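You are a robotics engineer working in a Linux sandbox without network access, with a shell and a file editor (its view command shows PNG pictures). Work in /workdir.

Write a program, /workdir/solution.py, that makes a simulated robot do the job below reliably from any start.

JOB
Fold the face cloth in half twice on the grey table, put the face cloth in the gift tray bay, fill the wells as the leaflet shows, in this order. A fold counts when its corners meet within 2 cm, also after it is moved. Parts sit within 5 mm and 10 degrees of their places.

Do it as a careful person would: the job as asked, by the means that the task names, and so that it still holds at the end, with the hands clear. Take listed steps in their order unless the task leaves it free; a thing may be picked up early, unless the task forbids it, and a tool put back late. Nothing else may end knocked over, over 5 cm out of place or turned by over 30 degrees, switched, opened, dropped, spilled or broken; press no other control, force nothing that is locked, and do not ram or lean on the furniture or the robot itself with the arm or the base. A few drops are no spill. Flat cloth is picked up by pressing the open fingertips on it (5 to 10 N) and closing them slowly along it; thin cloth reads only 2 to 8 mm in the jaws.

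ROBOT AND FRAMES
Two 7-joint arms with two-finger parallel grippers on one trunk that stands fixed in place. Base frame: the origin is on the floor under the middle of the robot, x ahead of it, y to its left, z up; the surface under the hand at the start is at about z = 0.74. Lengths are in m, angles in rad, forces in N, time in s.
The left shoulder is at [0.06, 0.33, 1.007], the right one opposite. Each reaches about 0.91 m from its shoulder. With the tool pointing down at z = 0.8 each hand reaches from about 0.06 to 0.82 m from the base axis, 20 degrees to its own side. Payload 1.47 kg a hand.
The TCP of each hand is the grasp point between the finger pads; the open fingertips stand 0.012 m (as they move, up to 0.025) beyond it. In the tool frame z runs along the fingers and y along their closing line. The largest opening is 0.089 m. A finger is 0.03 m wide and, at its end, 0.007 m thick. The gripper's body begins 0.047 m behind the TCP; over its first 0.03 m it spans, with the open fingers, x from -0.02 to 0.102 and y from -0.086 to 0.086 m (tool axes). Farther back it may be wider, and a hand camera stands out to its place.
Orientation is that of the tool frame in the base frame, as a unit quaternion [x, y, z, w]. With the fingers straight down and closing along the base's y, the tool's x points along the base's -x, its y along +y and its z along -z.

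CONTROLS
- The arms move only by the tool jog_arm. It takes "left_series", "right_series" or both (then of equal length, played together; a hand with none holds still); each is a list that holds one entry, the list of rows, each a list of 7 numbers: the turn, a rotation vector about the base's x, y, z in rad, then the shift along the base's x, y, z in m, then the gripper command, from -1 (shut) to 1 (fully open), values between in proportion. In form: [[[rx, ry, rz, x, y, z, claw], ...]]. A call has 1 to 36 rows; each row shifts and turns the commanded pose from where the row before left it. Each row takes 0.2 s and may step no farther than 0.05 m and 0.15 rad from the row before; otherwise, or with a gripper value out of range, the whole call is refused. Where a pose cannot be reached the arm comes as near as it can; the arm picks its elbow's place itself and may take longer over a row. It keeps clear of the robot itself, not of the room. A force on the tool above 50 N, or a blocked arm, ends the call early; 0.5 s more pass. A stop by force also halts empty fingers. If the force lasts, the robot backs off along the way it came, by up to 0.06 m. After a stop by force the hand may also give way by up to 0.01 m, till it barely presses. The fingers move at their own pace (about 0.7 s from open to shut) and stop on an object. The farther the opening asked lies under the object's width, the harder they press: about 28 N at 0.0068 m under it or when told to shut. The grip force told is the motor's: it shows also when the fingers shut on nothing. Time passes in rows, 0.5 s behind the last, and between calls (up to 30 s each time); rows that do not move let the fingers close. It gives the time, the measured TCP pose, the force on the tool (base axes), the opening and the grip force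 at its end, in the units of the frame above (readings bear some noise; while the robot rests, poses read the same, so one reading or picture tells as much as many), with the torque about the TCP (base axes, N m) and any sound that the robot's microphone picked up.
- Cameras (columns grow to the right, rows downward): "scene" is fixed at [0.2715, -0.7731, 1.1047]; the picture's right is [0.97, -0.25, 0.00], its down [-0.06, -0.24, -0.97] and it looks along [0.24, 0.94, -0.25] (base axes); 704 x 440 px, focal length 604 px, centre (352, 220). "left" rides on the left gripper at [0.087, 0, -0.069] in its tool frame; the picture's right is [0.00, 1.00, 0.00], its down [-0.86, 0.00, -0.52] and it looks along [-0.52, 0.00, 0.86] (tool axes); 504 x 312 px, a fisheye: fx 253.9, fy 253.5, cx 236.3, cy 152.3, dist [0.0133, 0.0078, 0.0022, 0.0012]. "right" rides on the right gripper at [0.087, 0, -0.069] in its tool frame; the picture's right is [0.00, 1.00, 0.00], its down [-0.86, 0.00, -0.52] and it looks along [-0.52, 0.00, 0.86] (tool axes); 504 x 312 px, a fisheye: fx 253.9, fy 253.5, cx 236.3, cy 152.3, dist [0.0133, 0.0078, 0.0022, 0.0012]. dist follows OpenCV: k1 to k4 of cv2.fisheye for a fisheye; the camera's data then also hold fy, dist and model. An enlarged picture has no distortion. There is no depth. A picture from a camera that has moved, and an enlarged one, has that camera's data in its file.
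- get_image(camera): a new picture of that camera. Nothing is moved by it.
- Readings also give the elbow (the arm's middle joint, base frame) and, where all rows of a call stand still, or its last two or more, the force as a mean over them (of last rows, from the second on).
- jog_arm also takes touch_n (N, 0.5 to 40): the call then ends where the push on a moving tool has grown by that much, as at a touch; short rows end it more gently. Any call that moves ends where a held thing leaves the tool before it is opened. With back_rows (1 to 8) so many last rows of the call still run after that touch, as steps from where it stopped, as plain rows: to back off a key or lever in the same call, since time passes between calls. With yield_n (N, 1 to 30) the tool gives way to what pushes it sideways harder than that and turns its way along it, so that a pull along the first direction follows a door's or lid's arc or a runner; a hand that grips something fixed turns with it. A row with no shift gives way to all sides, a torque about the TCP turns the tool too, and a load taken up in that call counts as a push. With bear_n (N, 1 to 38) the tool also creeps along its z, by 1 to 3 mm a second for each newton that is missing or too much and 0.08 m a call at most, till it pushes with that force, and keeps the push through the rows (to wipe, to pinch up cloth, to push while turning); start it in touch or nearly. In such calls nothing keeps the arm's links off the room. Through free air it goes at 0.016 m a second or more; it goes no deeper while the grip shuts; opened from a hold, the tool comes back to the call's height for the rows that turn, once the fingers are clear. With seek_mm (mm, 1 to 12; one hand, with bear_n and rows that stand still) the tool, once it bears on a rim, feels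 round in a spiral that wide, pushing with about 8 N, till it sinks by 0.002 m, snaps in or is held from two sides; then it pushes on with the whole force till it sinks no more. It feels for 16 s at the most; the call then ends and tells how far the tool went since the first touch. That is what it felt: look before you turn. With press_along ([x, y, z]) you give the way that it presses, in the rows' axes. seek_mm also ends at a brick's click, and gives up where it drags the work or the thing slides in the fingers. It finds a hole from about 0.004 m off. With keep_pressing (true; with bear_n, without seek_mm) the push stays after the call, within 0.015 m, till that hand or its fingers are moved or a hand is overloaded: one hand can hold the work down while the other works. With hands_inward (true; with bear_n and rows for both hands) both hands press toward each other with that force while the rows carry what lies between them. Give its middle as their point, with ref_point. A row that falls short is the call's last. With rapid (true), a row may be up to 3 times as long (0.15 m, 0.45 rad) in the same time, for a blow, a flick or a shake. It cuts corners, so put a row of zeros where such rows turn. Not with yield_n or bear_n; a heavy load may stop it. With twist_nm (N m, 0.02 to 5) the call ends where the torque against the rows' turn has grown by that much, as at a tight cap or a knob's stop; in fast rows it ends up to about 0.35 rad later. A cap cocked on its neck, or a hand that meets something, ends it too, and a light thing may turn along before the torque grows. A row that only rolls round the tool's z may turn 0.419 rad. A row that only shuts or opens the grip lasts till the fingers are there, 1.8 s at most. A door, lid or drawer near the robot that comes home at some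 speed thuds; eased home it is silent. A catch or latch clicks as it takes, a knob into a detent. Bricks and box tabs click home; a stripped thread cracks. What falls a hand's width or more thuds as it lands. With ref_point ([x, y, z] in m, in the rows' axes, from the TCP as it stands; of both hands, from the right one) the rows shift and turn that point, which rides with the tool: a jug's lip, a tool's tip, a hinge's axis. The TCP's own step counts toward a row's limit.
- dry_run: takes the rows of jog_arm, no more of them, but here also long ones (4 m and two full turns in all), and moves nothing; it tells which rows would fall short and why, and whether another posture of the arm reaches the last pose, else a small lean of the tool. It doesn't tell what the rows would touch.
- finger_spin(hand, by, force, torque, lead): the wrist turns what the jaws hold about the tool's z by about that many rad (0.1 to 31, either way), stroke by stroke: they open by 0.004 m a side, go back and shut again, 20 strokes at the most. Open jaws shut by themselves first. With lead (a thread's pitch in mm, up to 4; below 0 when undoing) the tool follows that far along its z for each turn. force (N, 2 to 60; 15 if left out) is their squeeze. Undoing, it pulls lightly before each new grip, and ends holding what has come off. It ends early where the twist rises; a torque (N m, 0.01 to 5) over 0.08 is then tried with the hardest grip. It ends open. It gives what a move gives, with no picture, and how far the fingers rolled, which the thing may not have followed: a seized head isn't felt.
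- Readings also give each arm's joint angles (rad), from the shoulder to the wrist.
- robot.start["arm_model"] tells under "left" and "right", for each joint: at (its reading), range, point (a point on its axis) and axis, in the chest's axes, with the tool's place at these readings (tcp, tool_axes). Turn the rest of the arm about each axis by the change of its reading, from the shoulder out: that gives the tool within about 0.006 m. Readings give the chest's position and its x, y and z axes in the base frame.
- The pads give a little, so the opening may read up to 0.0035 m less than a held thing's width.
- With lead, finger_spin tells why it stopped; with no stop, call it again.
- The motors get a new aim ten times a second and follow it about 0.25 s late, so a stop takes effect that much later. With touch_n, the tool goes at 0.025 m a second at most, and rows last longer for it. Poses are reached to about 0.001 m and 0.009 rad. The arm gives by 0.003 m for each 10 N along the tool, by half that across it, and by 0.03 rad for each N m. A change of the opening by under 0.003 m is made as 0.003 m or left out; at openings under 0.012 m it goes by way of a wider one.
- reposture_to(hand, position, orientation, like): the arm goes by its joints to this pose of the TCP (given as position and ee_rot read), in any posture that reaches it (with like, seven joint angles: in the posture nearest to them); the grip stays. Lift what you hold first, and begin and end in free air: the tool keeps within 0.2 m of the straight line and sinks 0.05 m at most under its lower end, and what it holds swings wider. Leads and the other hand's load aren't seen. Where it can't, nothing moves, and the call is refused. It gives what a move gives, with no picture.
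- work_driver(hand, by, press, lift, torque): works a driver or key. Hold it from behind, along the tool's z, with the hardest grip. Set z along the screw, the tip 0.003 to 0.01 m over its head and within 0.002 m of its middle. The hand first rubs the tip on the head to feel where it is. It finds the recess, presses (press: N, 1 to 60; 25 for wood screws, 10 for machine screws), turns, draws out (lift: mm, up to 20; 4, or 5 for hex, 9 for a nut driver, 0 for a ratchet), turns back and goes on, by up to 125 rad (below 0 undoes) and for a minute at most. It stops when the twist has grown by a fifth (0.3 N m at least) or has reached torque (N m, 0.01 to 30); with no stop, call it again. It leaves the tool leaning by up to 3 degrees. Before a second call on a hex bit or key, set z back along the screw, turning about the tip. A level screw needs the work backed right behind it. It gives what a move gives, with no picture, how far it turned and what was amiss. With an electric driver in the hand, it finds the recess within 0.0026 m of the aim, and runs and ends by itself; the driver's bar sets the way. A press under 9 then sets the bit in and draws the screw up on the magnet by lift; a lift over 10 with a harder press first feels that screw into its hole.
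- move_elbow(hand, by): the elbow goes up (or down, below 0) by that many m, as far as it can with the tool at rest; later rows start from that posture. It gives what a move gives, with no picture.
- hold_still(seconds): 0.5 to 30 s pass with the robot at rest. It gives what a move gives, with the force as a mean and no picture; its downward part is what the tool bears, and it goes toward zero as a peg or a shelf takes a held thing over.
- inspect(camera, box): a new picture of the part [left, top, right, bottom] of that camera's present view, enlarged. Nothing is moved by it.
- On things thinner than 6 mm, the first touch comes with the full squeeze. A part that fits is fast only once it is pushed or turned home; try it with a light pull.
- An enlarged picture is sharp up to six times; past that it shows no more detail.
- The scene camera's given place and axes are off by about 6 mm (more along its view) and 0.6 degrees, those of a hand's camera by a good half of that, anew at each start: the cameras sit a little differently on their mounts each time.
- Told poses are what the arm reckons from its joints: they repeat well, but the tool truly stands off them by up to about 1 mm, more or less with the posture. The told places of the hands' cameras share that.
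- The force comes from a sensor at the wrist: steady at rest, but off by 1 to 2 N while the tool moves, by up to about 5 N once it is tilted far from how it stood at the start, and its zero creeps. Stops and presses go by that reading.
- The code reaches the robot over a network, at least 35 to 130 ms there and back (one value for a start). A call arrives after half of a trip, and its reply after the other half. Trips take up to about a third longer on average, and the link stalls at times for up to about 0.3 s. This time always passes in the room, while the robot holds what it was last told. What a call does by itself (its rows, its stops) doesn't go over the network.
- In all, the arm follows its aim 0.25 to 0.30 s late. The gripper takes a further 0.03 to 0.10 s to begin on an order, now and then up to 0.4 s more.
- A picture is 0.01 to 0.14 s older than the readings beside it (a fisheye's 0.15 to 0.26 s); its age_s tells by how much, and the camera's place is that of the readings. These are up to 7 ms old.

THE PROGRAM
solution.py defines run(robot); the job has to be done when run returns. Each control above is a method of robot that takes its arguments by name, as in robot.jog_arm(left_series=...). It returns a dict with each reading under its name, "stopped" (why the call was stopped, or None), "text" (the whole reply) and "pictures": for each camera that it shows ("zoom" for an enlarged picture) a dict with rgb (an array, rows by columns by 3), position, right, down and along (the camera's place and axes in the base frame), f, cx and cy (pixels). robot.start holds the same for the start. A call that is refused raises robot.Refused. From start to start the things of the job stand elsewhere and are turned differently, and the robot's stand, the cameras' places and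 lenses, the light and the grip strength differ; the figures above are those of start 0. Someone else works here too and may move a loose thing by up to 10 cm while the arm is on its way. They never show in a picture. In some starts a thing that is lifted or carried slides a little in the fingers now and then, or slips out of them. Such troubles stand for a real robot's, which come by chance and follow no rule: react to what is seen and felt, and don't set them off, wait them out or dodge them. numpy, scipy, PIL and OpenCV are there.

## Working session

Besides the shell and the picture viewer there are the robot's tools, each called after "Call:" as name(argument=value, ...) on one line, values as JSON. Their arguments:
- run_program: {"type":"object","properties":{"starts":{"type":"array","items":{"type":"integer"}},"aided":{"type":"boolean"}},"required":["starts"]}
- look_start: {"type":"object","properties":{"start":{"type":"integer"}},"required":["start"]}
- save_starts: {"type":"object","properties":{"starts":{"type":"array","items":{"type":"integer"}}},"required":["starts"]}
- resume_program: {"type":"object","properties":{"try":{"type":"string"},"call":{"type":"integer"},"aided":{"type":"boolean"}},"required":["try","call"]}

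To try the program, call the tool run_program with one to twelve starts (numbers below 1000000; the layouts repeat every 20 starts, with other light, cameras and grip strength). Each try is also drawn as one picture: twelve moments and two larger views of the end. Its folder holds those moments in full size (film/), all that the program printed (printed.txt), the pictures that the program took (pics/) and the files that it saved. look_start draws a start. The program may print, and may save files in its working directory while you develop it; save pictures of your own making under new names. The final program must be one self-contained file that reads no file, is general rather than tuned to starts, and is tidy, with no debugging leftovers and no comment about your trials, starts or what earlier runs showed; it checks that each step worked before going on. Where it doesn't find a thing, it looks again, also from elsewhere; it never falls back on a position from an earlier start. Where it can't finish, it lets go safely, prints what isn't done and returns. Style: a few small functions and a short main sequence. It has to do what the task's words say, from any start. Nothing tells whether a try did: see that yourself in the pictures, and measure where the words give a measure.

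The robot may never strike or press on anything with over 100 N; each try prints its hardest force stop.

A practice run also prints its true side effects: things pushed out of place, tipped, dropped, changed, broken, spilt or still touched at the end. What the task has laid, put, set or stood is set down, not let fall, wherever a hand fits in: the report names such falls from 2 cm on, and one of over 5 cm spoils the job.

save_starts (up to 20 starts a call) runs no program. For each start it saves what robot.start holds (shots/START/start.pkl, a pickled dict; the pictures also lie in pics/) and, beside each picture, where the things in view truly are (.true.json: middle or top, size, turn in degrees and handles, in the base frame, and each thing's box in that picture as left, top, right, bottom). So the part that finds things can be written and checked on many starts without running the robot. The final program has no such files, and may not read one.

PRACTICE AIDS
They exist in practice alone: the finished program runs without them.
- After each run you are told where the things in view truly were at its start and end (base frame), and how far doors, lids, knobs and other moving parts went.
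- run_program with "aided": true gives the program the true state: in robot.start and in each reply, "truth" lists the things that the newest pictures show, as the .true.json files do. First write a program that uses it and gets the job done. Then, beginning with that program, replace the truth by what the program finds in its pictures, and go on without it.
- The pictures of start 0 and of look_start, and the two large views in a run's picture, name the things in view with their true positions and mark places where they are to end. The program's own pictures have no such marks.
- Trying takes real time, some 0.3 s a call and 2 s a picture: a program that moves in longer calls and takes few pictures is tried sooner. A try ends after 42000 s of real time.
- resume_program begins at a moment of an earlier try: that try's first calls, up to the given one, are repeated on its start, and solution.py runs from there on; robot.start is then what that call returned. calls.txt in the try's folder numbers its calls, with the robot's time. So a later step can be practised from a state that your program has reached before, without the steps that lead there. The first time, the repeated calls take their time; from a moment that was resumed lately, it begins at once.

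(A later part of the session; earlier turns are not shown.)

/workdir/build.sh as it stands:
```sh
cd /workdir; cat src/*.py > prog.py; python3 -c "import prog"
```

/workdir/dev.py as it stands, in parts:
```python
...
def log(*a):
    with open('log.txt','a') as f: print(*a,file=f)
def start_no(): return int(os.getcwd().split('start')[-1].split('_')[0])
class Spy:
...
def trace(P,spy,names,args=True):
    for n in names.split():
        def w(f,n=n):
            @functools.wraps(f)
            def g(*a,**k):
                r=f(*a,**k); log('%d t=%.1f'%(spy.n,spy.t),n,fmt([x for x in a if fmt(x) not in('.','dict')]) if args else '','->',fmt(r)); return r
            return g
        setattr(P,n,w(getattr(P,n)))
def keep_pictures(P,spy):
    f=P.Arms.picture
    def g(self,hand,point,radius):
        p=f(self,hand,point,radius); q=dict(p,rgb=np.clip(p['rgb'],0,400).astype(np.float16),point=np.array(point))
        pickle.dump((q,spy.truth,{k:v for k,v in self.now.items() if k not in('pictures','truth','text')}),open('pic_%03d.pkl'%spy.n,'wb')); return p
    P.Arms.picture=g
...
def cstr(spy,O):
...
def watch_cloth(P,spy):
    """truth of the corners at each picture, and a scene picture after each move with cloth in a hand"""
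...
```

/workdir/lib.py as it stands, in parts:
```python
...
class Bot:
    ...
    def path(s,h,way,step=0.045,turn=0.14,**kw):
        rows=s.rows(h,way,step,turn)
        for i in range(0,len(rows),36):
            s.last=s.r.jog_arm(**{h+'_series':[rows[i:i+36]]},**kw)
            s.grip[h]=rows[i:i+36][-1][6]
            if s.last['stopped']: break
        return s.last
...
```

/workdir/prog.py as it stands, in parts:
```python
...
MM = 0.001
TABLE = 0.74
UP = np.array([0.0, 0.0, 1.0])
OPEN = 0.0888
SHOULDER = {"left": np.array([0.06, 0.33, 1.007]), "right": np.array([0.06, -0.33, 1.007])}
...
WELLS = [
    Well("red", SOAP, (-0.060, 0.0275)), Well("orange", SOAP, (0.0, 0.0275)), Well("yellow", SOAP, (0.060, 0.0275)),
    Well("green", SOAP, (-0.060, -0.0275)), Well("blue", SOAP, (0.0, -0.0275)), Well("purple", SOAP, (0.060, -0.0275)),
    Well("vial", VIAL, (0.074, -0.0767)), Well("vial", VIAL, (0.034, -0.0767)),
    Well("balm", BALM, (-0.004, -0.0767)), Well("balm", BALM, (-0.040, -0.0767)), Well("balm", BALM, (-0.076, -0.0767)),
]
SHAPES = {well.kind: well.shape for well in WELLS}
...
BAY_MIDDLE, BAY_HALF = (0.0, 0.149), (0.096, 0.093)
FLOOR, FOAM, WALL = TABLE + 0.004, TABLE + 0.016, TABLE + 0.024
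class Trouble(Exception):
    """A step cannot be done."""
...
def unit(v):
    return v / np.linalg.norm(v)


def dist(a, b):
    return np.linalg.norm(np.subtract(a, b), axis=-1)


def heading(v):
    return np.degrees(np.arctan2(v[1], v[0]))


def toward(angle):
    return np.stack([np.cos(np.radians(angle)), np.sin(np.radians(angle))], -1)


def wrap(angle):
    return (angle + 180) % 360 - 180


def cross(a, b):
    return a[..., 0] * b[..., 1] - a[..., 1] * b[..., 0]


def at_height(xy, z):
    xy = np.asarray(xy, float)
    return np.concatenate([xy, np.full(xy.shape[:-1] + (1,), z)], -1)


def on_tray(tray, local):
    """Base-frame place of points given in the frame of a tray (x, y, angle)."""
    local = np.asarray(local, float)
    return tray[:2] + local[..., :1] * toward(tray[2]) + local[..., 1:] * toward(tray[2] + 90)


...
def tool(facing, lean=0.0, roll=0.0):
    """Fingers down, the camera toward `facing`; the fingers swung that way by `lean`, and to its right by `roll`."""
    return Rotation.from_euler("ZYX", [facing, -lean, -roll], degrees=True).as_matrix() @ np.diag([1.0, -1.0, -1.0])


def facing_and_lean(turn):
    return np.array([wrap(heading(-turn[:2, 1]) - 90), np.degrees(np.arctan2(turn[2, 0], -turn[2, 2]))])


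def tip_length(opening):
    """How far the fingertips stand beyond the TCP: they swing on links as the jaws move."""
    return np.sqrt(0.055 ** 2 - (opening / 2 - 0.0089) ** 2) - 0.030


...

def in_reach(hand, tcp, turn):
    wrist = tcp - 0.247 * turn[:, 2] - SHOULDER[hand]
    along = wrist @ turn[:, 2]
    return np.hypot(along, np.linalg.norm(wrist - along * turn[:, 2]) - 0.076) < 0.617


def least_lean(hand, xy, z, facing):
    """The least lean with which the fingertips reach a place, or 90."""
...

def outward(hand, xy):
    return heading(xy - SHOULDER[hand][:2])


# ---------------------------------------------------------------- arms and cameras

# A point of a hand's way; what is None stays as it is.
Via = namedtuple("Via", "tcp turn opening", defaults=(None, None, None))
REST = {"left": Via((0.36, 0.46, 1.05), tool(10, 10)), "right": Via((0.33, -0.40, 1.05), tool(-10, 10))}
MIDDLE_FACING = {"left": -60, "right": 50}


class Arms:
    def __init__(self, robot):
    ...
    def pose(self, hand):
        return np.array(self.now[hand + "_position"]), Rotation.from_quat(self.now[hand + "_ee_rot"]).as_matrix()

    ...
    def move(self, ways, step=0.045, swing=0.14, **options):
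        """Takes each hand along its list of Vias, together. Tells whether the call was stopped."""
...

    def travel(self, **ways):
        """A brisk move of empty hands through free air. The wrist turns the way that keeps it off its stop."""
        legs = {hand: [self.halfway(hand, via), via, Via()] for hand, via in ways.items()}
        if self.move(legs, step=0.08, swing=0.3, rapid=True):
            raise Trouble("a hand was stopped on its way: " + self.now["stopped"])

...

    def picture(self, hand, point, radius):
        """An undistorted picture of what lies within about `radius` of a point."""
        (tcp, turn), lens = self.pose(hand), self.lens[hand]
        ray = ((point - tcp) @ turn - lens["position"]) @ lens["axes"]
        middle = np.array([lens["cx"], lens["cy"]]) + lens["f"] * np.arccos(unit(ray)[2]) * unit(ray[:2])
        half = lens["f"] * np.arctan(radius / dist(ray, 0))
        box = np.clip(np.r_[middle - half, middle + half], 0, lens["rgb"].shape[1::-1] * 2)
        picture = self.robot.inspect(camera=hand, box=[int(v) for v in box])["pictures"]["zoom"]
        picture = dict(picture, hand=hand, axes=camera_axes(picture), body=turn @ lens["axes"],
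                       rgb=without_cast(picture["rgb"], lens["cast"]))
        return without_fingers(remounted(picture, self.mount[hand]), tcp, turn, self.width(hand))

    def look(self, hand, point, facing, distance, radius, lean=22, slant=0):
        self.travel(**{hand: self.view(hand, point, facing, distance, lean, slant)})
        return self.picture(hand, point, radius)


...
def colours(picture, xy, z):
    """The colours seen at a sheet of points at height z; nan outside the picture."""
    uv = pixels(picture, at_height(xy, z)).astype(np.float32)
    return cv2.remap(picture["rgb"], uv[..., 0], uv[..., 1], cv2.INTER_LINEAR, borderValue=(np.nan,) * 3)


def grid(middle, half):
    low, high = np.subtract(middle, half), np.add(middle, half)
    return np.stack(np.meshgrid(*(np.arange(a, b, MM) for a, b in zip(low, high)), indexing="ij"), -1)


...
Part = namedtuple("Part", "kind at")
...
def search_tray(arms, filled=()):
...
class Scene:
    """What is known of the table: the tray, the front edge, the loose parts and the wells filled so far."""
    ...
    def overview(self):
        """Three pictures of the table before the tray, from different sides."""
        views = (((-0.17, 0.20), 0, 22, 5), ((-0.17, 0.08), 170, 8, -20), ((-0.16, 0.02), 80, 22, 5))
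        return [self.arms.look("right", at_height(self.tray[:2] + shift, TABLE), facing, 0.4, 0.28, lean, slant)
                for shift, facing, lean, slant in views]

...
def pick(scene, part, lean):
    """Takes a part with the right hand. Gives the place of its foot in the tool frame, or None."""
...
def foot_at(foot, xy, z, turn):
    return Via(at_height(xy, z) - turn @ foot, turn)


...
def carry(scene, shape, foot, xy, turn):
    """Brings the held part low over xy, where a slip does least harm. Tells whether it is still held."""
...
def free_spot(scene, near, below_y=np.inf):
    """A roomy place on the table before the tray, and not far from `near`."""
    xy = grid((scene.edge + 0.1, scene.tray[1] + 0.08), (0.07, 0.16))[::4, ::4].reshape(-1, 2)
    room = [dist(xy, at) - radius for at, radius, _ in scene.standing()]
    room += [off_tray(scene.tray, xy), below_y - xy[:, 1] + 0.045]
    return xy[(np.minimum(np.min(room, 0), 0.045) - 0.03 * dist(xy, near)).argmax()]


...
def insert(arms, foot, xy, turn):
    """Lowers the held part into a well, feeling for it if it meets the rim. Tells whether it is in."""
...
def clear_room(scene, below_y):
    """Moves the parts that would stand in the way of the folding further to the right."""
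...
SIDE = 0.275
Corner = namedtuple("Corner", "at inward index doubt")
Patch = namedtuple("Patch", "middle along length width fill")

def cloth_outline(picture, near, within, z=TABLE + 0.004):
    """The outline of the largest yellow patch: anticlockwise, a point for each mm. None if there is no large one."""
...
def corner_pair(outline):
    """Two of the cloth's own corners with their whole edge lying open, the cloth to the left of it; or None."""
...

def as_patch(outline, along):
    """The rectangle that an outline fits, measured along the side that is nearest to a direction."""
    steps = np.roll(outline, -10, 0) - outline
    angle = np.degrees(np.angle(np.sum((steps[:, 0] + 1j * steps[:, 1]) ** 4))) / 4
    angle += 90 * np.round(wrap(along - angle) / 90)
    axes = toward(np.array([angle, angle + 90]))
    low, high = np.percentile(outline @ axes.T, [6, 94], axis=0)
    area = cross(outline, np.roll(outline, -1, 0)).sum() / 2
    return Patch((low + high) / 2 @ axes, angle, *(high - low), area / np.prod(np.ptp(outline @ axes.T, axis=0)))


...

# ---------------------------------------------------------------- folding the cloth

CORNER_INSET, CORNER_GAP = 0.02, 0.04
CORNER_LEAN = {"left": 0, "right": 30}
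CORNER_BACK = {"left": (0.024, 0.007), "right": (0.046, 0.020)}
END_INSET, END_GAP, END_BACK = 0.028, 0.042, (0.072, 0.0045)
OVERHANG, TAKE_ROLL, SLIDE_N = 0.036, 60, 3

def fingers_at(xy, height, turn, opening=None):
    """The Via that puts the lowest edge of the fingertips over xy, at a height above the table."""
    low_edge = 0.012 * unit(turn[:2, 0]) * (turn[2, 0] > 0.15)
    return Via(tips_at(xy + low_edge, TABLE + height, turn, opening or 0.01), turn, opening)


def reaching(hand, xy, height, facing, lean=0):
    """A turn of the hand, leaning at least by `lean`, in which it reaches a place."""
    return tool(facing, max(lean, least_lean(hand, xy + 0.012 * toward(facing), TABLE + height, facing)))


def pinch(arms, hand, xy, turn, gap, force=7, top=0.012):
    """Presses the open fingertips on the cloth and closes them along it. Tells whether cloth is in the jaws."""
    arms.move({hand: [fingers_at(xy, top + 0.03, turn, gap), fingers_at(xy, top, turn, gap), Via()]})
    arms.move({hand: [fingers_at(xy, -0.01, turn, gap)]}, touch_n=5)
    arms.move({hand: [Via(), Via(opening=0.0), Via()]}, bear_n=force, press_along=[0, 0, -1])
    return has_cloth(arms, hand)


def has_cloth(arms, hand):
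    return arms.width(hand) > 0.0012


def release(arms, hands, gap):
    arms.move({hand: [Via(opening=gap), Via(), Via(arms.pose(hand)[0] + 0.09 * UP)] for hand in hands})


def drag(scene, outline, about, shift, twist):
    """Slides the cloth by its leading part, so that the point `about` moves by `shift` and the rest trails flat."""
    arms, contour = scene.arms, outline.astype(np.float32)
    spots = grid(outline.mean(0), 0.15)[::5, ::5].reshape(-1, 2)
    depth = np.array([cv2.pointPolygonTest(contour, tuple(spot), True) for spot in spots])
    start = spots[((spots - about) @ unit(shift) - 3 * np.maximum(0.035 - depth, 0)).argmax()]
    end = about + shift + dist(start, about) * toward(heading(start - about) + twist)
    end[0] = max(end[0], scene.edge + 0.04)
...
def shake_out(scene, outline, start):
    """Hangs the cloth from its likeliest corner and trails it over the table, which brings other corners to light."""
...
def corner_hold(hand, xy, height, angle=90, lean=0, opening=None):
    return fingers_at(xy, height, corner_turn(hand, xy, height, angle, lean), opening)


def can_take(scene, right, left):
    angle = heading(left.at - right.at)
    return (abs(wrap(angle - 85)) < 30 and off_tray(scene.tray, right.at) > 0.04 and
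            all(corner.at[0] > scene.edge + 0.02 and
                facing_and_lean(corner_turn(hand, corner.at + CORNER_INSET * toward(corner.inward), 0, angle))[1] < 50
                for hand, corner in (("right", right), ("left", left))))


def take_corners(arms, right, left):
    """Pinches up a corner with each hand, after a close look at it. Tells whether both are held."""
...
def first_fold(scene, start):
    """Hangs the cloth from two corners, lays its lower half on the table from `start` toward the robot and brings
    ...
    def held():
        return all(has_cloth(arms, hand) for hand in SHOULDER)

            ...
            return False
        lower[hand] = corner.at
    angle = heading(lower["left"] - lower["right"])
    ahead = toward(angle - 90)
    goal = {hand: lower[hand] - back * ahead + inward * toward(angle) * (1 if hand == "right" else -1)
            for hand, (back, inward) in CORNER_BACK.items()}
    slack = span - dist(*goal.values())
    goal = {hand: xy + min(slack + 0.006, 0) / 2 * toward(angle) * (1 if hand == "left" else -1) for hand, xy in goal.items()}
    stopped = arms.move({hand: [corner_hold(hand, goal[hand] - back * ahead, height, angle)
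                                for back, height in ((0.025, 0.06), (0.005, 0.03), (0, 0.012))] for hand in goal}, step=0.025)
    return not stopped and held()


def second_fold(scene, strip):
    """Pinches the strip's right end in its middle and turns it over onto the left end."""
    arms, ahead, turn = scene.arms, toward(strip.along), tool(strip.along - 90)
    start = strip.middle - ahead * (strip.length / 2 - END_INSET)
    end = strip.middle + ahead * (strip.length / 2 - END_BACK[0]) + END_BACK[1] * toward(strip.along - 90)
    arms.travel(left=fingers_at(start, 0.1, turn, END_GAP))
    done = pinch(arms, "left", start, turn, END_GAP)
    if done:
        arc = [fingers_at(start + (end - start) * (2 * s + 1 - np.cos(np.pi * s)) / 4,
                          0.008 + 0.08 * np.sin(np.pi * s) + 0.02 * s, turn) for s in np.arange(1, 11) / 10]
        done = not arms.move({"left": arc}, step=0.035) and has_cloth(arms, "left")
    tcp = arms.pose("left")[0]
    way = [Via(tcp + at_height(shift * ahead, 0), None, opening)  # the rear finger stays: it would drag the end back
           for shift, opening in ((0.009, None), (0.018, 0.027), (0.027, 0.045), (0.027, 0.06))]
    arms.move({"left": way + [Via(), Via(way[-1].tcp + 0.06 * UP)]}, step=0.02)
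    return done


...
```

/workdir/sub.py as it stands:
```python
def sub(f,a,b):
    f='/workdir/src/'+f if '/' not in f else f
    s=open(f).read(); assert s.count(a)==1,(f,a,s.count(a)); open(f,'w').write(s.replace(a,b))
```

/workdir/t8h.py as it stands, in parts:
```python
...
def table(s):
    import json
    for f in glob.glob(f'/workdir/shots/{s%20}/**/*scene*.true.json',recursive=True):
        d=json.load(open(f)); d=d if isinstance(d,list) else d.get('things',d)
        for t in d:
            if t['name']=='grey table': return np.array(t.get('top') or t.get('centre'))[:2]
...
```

```bash
cd /workdir && cp -r src src_021 && python3 - <<'E'
from sub import sub
sub('a_head.py','''def in_reach(hand, tcp, turn):
    wrist = tcp - 0.247 * turn[:, 2] - SHOULDER[hand]
    along = wrist @ turn[:, 2]
    return np.hypot(along, np.linalg.norm(wrist - along * turn[:, 2]) - 0.076) < 0.617
''','''def in_reach(hand, tcp, turn, spare=0.0):
    wrist = tcp - 0.247 * turn[:, 2] - SHOULDER[hand]
    along = wrist @ turn[:, 2]
    return np.hypot(along, np.linalg.norm(wrist - along * turn[:, 2]) - 0.076) < 0.617 - spare
''')
sub('a_head.py','''def outward(hand, xy):
    return heading(xy - SHOULDER[hand][:2])
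''','''def outward(hand, xy):
    return heading(xy[:2] - SHOULDER[hand][:2])


def within_reach(hand, via, point, spare=0.0):
    """A Via swung about a point toward the shoulder, no farther than is needed to reach it."""
    for angle in np.radians(np.arange(0, 50, 2)):
        swing = Rotation.from_rotvec(angle * at_height(toward(outward(hand, point) - 90), 0)).as_matrix()
        swung = Via(point + swing @ (via.tcp - point), swing @ via.turn, via.opening)
        if in_reach(hand, swung.tcp, swung.turn, spare):
            break
    return swung
''')
s=open('src/b_arms.py').read()
a=s.index('    def travel'); b=s.index('    def picture')
s=s[:a]+'''    def glide(self, ways):
        """A brisk move through free air. The wrist turns the way that keeps it off its stop."""
        legs = {hand: [self.halfway(hand, via), via, Via()] for hand, via in ways.items()}
        if self.move(legs, step=0.08, swing=0.3, rapid=True):
            raise Trouble("a hand was stopped on its way: " + self.now["stopped"])

    def halfway(self, hand, via):
        tcp, turn = self.pose(hand)
        goal = Via(*(o if n is None else n for o, n in zip((tcp, turn, None), via)))
        facings, leans = np.transpose([facing_and_lean(turn), facing_and_lean(goal.turn)])
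        facings = wrap(facings - MIDDLE_FACING[hand]) + MIDDLE_FACING[hand]
        return Via((tcp + goal.tcp) / 2, tool(facings.mean(), leans.mean()), via.opening)

    def arrived(self, hand, via):
        tcp, turn = self.pose(hand)
        return dist(tcp, via.tcp) < 0.015 and (via.turn is None or dist(turn, via.turn).max() < 0.1)

    def travel(self, **ways):
        """Brings empty hands to their Vias; an arm that gets stuck on the way goes on in another posture."""
        self.glide(ways)
        for hand, via in ways.items():
            if not self.arrived(hand, via):
                self.glide({hand: Via(self.pose(hand)[0] + 0.06 * unit(SHOULDER[hand] + UP - self.pose(hand)[0]))})
                self.reposture(hand, via)
                self.glide({hand: via})
            if not self.arrived(hand, via):
                raise Trouble(f"the {hand} hand cannot reach {np.round(via.tcp, 2)}")

    def reposture(self, hand, via):
        """Goes to above a Via, in the posture from which the arm stretches out without meeting a joint's end."""
        side = -1 if hand == "left" else 1
        like = [side * 1.0, 0.5, -side * 1.0, 2.0, 0.0, 1.0, 0.0]
        high = Via(at_height(via.tcp[:2], max(via.tcp[2], TABLE + 0.17)), self.pose(hand)[1] if via.turn is None else via.turn)
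        high = within_reach(hand, high, high.tcp, 0.02)
        self.now = self.robot.reposture_to(hand=hand, position=high.tcp.tolist(), like=like,
                                           orientation=Rotation.from_matrix(high.turn).as_quat().tolist())

    def view(self, hand, point, facing, distance, lean=22, slant=0):
        """The Via from which the camera sees a point, `slant` degrees off straight down toward `facing`."""
        turn = tool(facing, lean)
        camera = point - distance * tool(facing, slant)[:, 2]
        return within_reach(hand, Via(camera - turn @ self.lens[hand]["position"], turn), point, 0.012)

'''+s[b:]
s=s.replace('''        box = np.clip(np.r_[middle - half, middle + half], 0, lens["rgb"].shape[1::-1] * 2)
''','''        size = np.array(lens["rgb"].shape[1::-1])
        box = np.r_[np.clip(middle - half, 0, size - 40), np.clip(middle + half, 40, size)]
''')
open('src/b_arms.py','w').write(s)

s=open('src/f_cloth.py').read()
s=s.replace('''Patch = namedtuple("Patch", "middle along length width fill")''','''Cloth = namedtuple("Cloth", "outline middle along length width folds ragged")''')
a=s.index('def as_patch'); b=s.index('# ---------------------------------------------------------------- folding')
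s=s[:a]+'''def inner_edge(picture, outline):
    """How far inside its outline the cloth shows the dark edge of a layer."""
    xy = grid(outline.mean(0), 0.18)
    light = np.nan_to_num(colours(picture, xy, TABLE + 0.015))[..., :2].mean(2)
    dark = light < 0.94 * cv2.morphologyEx(light, cv2.MORPH_CLOSE, np.ones((9, 9))) - 1
    inside = cv2.fillPoly(np.zeros(dark.shape, np.uint8), [np.rint((outline - xy[0, 0]) / MM).astype(np.int32)[:, ::-1]], 1)
    return np.sort(cv2.distanceTransform(inside, cv2.DIST_L2, 3) * dark, axis=None)[-25] * MM


def as_cloth(picture, outline, along):
    """The rectangle that the cloth fits, its length about `along` if it is square, and how often it is folded."""
    steps = np.roll(outline, -10, 0) - outline
    angle = np.degrees(np.angle(np.sum((steps[:, 0] + 1j * steps[:, 1]) ** 4))) / 4
    angle += 90 * np.round(wrap(along - angle) / 90)
    axes = toward(np.array([angle, angle + 90]))
    low, high = np.percentile(outline @ axes.T, [6, 94], axis=0)
    length, width = high - low
    if width > 1.5 * length:
        return as_cloth(picture, outline, (angle + 90) % 180)
    filled = cross(outline, np.roll(outline, -1, 0)).sum() / 2 / np.prod(np.ptp(outline @ axes.T, axis=0))
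    fits = [filled > 0.85 and abs(length - SIDE / folds) < 0.022 and abs(width - SIDE / 2) < 0.018 for folds in (1, 2)]
    return Cloth(outline, (low + high) / 2 @ axes, angle, length, width, int(np.dot(fits, (1, 2))), inner_edge(picture, outline) > 0.028)


def look_at_cloth(arms, near, along):
    """The cloth as seen from straight above. It is looked for round `near`, then further afield."""
    arms.asked["left"] = OPEN
    for spot in (near, (0.5, 0.4), (0.55, 0.1), (0.65, 0.3), (0.5, -0.1)):
        for _ in range(3):
            picture = arms.look("left", at_height(spot, TABLE), outward("left", spot) / 2, 0.42, 0.28, 25, 5)
            outline = cloth_outline(picture, spot, 0.27, TABLE + 0.01)
            if outline is None:
                break
            if abs(outline - spot).max() < 0.23:
                return as_cloth(picture, outline, along)
            spot = (outline.min(0) + outline.max(0)) / 2
    raise Trouble("the face cloth was not found")


'''+s[b:]
s=s.replace('''CORNER_BACK = {"left": (0.024, 0.007), "right": (0.046, 0.020)}
END_INSET, END_GAP, END_BACK = 0.028, 0.042, (0.072, 0.0045)
OVERHANG, TAKE_ROLL, SLIDE_N = 0.036, 60, 3''','''CORNER_BACK = {"left": (0.027, 0.010), "right": (0.047, 0.023)}
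END_INSET, END_GAP, END_BACK = 0.028, 0.044, (0.067, 0.0045)
OVERHANG = 0.031''')
s=s.replace('''def has_cloth(arms, hand):
    return arms.width(hand) > 0.0012


def release(arms, hands, gap):
    arms.move({hand: [Via(opening=gap), Via(), Via(arms.pose(hand)[0] + 0.09 * UP)] for hand in hands})
''','''def has_cloth(arms, hand):
    return arms.width(hand) > 0.0012


def release(arms, hands, gap):
    arms.move({hand: [Via(opening=gap), Via(), Via(arms.pose(hand)[0] + 0.09 * UP)] for hand in hands})


def release_toward(arms, angles, sweep=0.0):
    """Opens each pinch toward an angle, where the cloth ends. The rear finger stays: it would drag the cloth back."""
    stages = ((0, 0, 0.014), (0.007, 0, None), (0.014, 0, 0.029), (0.021, 0, 0.044), (0.021, 0, 0.056), (0.021, 0.005, None),
              (0.021 + sweep, 0.012, None), (0.021 + sweep, 0.08, None))
    arms.move({hand: [Via(arms.pose(hand)[0] + at_height(shift * toward(angle), rise), None, gap) for shift, rise, gap in stages]
               for hand, angle in angles.items()}, step=0.025)
''')
s=s.replace('''    stopped = arms.move({hand: [corner_hold(hand, goal[hand] - back * ahead, height, angle)
                                for back, height in ((0.025, 0.06), (0.005, 0.03), (0, 0.012))] for hand in goal}, step=0.025)
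    return not stopped and held()
''','''    if arms.move({hand: [corner_hold(hand, goal[hand] - back * ahead, height, angle)
                         for back, height in ((0.025, 0.06), (0.005, 0.03), (0, LAND))] for hand in goal}, step=0.025) or not held():
        return False
    corner_release(arms, angle)
    return True
''')
a=s.index('def second_fold')
s=s[:a]+'''def open_and_fold(scene, cloth, start):
    """One step toward the first fold: shakes the cloth out, drags it within reach or folds it. Gives its new place."""
    arms, pair = scene.arms, corner_pair(cloth.outline)
    if pair is None:
        return shake_out(scene, cloth.outline, start)
    if not can_take(scene, *pair):
        twist = np.clip(wrap(80 - heading(pair[1].at - pair[0].at)), -45, 45)
        return drag(scene, cloth.outline, pair[0].at, start + [-0.01, -0.015] - pair[0].at, twist)
    if not (take_corners(arms, *pair) and first_fold(scene, start)):
        arms.move({hand: [Via(at_height(arms.pose(hand)[0][:2], TABLE + 0.07))] for hand in SHOULDER}, step=0.03)
        release(arms, SHOULDER, CORNER_GAP)
    arms.travel(right=REST["right"])
    return start + [-0.05, 0.12]


def second_fold(arms, strip):
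    """Pinches both layers in the middle of the strip's right end, and turns that over onto the left end."""
    ahead, turn = toward(strip.along), reaching("left", strip.middle, 0.08, strip.along - 90)
    start = strip.middle - ahead * (strip.length / 2 - END_INSET)
    end = strip.middle + ahead * (strip.length / 2 - END_BACK[0]) + END_BACK[1] * toward(strip.along - 90)
    arms.travel(left=fingers_at(start, 0.1, turn, END_GAP))
    for force in (7, 9, 10):
        if pinch(arms, "left", start, turn, END_GAP + (force - 7) * 2 * MM, force) and arms.width("left") > 0.0076:
            arc = [fingers_at(start + (end - start) * (2 * s + 1 - np.cos(np.pi * s)) / 4,
                              0.008 + 0.08 * np.sin(np.pi * s) + 0.02 * s, turn) for s in np.arange(1, 11) / 10]
            arms.move({"left": arc}, step=0.035)
            return release_toward(arms, {"left": strip.along}, 0.035)
        release_toward(arms, {"left": strip.along + 180})


def smooth(arms, square):
    """Brushes over the folded cloth toward its open side, which turns over an end that lies folded back."""
    ahead, turn = toward(square.along), reaching("left", square.middle, 0, square.along - 90)
    stations = ((-0.035, 0.1), (-0.035, 0.045), (-0.015, 0.029), (0.07, 0.027), (0.08, 0.09))
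    way = [fingers_at(square.middle + shift * ahead, height, turn, 0.014) for shift, height in stations]
    arms.travel(left=way[0])
    arms.move({"left": way[1:]}, step=0.025)


def slide(arms, square, goal, along):
    """Slides the folded cloth under the open fingertips, till its middle is at `goal` and its open side faces `along`."""
    twist = wrap(along - square.along)
    facing = wrap(square.along + 90 + twist / 2 + 90) % 180 - 90 - twist / 2
    turn, there = reaching("left", square.middle, 0, facing), reaching("left", goal, 0, facing + twist)
    arms.travel(left=fingers_at(square.middle, 0.12, turn, OPEN))
    arms.move({"left": [fingers_at(square.middle, 0.04, turn, OPEN), Via()]})
    arms.move({"left": [fingers_at(square.middle, -0.005, turn, OPEN)]}, touch_n=3)
    height = arms.pose("left")[0][2] - fingers_at(square.middle, 0, turn, OPEN).tcp[2]
    arms.move({"left": [fingers_at(goal, height, there, OPEN), Via()]}, step=0.025, swing=0.12, bear_n=3, press_along=[0, 0, -1])
    arms.move({"left": [Via(arms.pose("left")[0] + 0.07 * UP)]})


def lower_finger_at(xy, height, turn, opening=0.0):
    """The Via that puts the tip of a rolled hand's lower finger over xy, at a height above the table."""
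    gap = max(opening, 0.01)
    return Via(at_height(xy, TABLE + height) + turn @ [0, gap / 2, -tip_length(gap)], turn, opening)


def take_open_side(scene, square):
    """Clamps all layers where the cloth's open side juts out over the table's edge. Tells whether they are held."""
    arms, turn = scene.arms, tool(90, 0, 60)
    xy = np.array([scene.edge - 0.008, (square.middle + toward(square.along) * square.length / 2)[1]])
    arms.travel(left=fingers_at(xy - [0.02, 0], 0.14, tool(90), 0.075))
    way = [lower_finger_at(xy - [back, 0], height, turn, 0.075) for back, height in ((0.05, 0.04), (0.05, -0.03), (0, -0.03), (0, -0.006))]
    if not arms.move({"left": way}, step=0.03) and arms.arrived("left", way[-1]):
        arms.move({"left": [lower_finger_at(xy, -0.003, turn, gap) for gap in (0.06, 0.045, 0.03, 0.015, 0, 0, 0)]})
        if arms.width("left") > 0.0075:
            return True
    arms.move({"left": [way[-1], *way[1::-1], fingers_at(xy, 0.14, tool(90), 0.075)]}, step=0.03)
    return False


def lay_in_bay(scene):
    """Lifts the clamped cloth off the table and lays it in the bay, its fold first."""
    arms, here = scene.arms, scene.arms.pose("left")[0][:2]

    def over_bay(along, height, roll):
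        xy = on_tray(scene.tray, np.add(BAY_MIDDLE, (0, along)))
        return within_reach("left", lower_finger_at(xy, height, tool(scene.tray[2], 0, roll)), at_height(xy, TABLE + height))

    way = [lower_finger_at(here + [ahead, 0], height, tool(90, 0, roll))
           for ahead, height, roll in ((0.025, 0.04, 50), (0.055, 0.095, 35), (0.1, 0.15, 20))]
    way += [over_bay(*station) for station in ((0.22, 0.15, 20), (-0.055, 0.145, 25), (-0.055, 0.145, 25))]
    if not arms.move({"left": way}, step=0.03) and has_cloth(arms, "left"):
        stations = ((-0.055, 0.115, 28), (-0.03, 0.095, 37), (0.005, 0.065, 46), (0.031, 0.04, 50), (0.036, 0.028, 50))
        arms.move({"left": [over_bay(*station) for station in stations] + [Via()]}, step=0.025)
    tcp, turn = arms.pose("left")
    free = tcp + 0.013 * turn[:, 1]
    arms.move({"left": [Via(free, None, 0.036), Via(), Via(free - 0.05 * turn[:, 2]), Via(free - 0.06 * turn[:, 2] + 0.06 * UP)]}, step=0.02)


def cloth_into_bay(scene):
    """Looks at the cloth and takes the step that is due, till it lies folded twice in the middle of the bay."""
    arms = scene.arms
    start = np.array([scene.edge + 0.145, scene.tray[1] + 0.355])
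    clear_room(scene, start[1] - 0.12)
    arms.travel(right=REST["right"]._replace(opening=OPEN))
    near, along, smoothed = start + [0.06, 0.04], 90, False
    for _ in range(20):
        cloth = look_at_cloth(arms, near, along)
        near, along, bay = cloth.middle, cloth.along, on_tray(scene.tray, BAY_MIDDLE)
        brink = np.array([scene.edge + cloth.length / 2 - OVERHANG, min(0.58, start[1] + 0.39)])
        if cloth.folds == 2 and cloth.ragged and not smoothed:
            smooth(arms, cloth)
        elif cloth.folds == 0 or cloth.ragged:
            near, along = open_and_fold(scene, cloth, start), 90
        elif cloth.folds == 1:
            second_fold(arms, cloth)
        elif dist(near, bay) < 0.014:
            return True
        elif dist(near, bay) < 0.06:
            slide(arms, cloth, bay, along + (scene.tray[2] - along + 45) % 90 - 45)
        elif abs(near[0] - brink[0]) > 0.007 or abs(near[1] - brink[1]) > 0.03 or abs(wrap(along - 180)) > 8:
            slide(arms, cloth, brink, 180)
            near, along = brink, 180
        else:
            scene.tray = search_tray(arms)
            arms.travel(right=REST["right"])
            if take_open_side(scene, cloth):
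                lay_in_bay(scene)
                near, along = on_tray(scene.tray, BAY_MIDDLE), scene.tray[2] + 90
        smoothed = cloth.ragged
    return False
'''
open('src/f_cloth.py','w').write(s)
E
sh build.sh; python3 - <<'E'
import prog as P, numpy as np
for along,goal in((90,180),(92,180),(85,180),(178,180),(184,180),(93,90),(0,180),(-90,180)):
    tw=P.wrap(goal-along); f=P.wrap(along+90+tw/2+90)%180-90-tw/2; print(along,goal,f,f+tw)
print(P.tool(90,0,60)[:,1],P.tool(0,0,50)[:,1])
E
```

```text
90 180 0.0 90.0
92 180 2.0 90.0
85 180 -5.0 90.0
178 180 88.0 90.0
184 180 -86.0 -90.0
93 90 3.0 0.0
0 180 90.0 -90.0
-90 180 0.0 -90.0
[ 5.00000000e-01 -5.55111512e-17  8.66025404e-01] [ 0.         -0.64278761  0.76604444]
```

```bash
cd /workdir && python3 - <<'E'
from sub import sub
sub('f_cloth.py','''def slide(arms, square, goal, along):
    """Slides the folded cloth under the open fingertips, till its middle is at `goal` and its open side faces `along`."""
    twist = wrap(along - square.along)
    facing = wrap(square.along + 90 + twist / 2 + 90) % 180 - 90 - twist / 2
''','''def slide(arms, square, goal, facing, twist):
    """Slides the folded cloth under the open fingertips till its middle is at `goal`, and turns it by `twist`."""
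''')
sub('f_cloth.py','''slide(arms, cloth, bay, along + (scene.tray[2] - along + 45) % 90 - 45)''','''slide(arms, cloth, bay, (along + 45) % 90 - 45, (scene.tray[2] - along + 45) % 90 - 45)''')
sub('f_cloth.py','''slide(arms, cloth, brink, 180)''','''slide(arms, cloth, brink, along % 360 - 180, 180 - along % 360)''')
E
sh build.sh
cat > solution.py <<'E'
import sys; sys.path.insert(0,'/workdir')
import prog as P, dev
from dev import *
from prog import *
def R1(arms,a): release(arms,SHOULDER,0.018)
def R2(arms,a): release_toward(arms,{'left':a-45,'right':a-135})
def R3(arms,a): release_toward(arms,{'left':a-45,'right':a-135},0.015)
def scatter(spy,scene,s):
    arms=scene.arms; rng=np.random.default_rng(s)
    def get(kind):
        p=min([p for p in scene.parts if p.kind==kind],key=lambda p:p.at[1]); return pick(scene,p,least_lean('right',p.at,TABLE+.03,outward('right',p.at)))
    def drop(kind,xy,z,facing,tilt):
        foot=get(kind)
        if foot is None: return
        l=facing_and_lean(arms.pose('right')[1])[1]; t=tool(facing,max(l,least_lean('right',xy,.78,facing)))
        carry(scene,SHAPES[kind],foot,xy,t); arms.move({'right':[foot_at(foot,xy,z+.006,tool(facing,facing_and_lean(t)[1]+tilt)),Via()]})
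        arms.move({'right':[Via(opening=SHAPES[kind].width+.014),Via(),Via(),Via(arms.pose('right')[0]+.1*UP)]})
    drop('red',on_tray(scene.tray,np.add(WELLS[0].at,.011*toward(rng.uniform(0,360)))),FOAM,0,0)
    drop('green',on_tray(scene.tray,(0.03,0)),FOAM,0,0)
    drop('blue',on_tray(scene.tray,(-.104,-.05)),WALL,0,0)
    drop('balm',on_tray(scene.tray,(0.07,-.06)),FOAM,rng.uniform(-30,60),25)
    for k in('vial','balm','vial','balm'):
        xy=free_spot(scene,scene.tray[:2]+[-.2,rng.uniform(-.1,.2)]); drop(k,xy,TABLE,rng.uniform(-40,110),30); scene.parts.append(Part('purple',xy)); 
    arms.asked['right']=OPEN; log('overview',spy.n); scene.overview()
    for f in(90,0,-60): arms.look('right',at_height(scene.tray[:2],FOAM),f,.3,.2)
    log('close',spy.n)
    for t in [t for t in spy.truth if t.get('tilt',0)>8 and ('vial' in t['name'] or 'balm' in t['name'] or 'guest' in t['name'])]:
        log(t); arms.look('right',np.array(t['centre']),20,.2,.09)
def run(robot):
    spy=Spy(robot); s=start_no(); keep_pictures(P,spy); watch_cloth(P,spy)
    trace(P,spy,'first_fold shake_out drag second_fold smooth slide take_open_side lay_in_bay',args=False)
    v=V[s]; P.REST['right']=Via((0.47,-0.45,1.12),tool(-10,10))
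    f=P.look_at_cloth
    def g(*a):
        c=f(*a); log('   pic',spy.n,'F%d R%d %d %d a%d'%(c.folds,c.ragged,c.length*1000,c.width*1000,c.along),cstr(spy,spy.O)); return c
    P.look_at_cloth=g
    r=P.Arms.reposture
    def rp(self,hand,via): log('REPOSTURE',spy.n,hand); r(self,hand,via)
    P.Arms.reposture=rp
    arms=P.Arms(spy); scene=P.Scene(arms)
    if v is None: return scatter(spy,scene,s)
    log('variant',v.__name__); P.corner_release=v; P.LAND=.017 if v is R3 else .012
    log('done',P.cloth_into_bay(scene))
V={81:R1,83:R1,90:R1,85:R2,91:R2,86:R2,88:R3,99:R3,84:R3,92:None,93:None,95:None}
E
```

```text
(no output)
```

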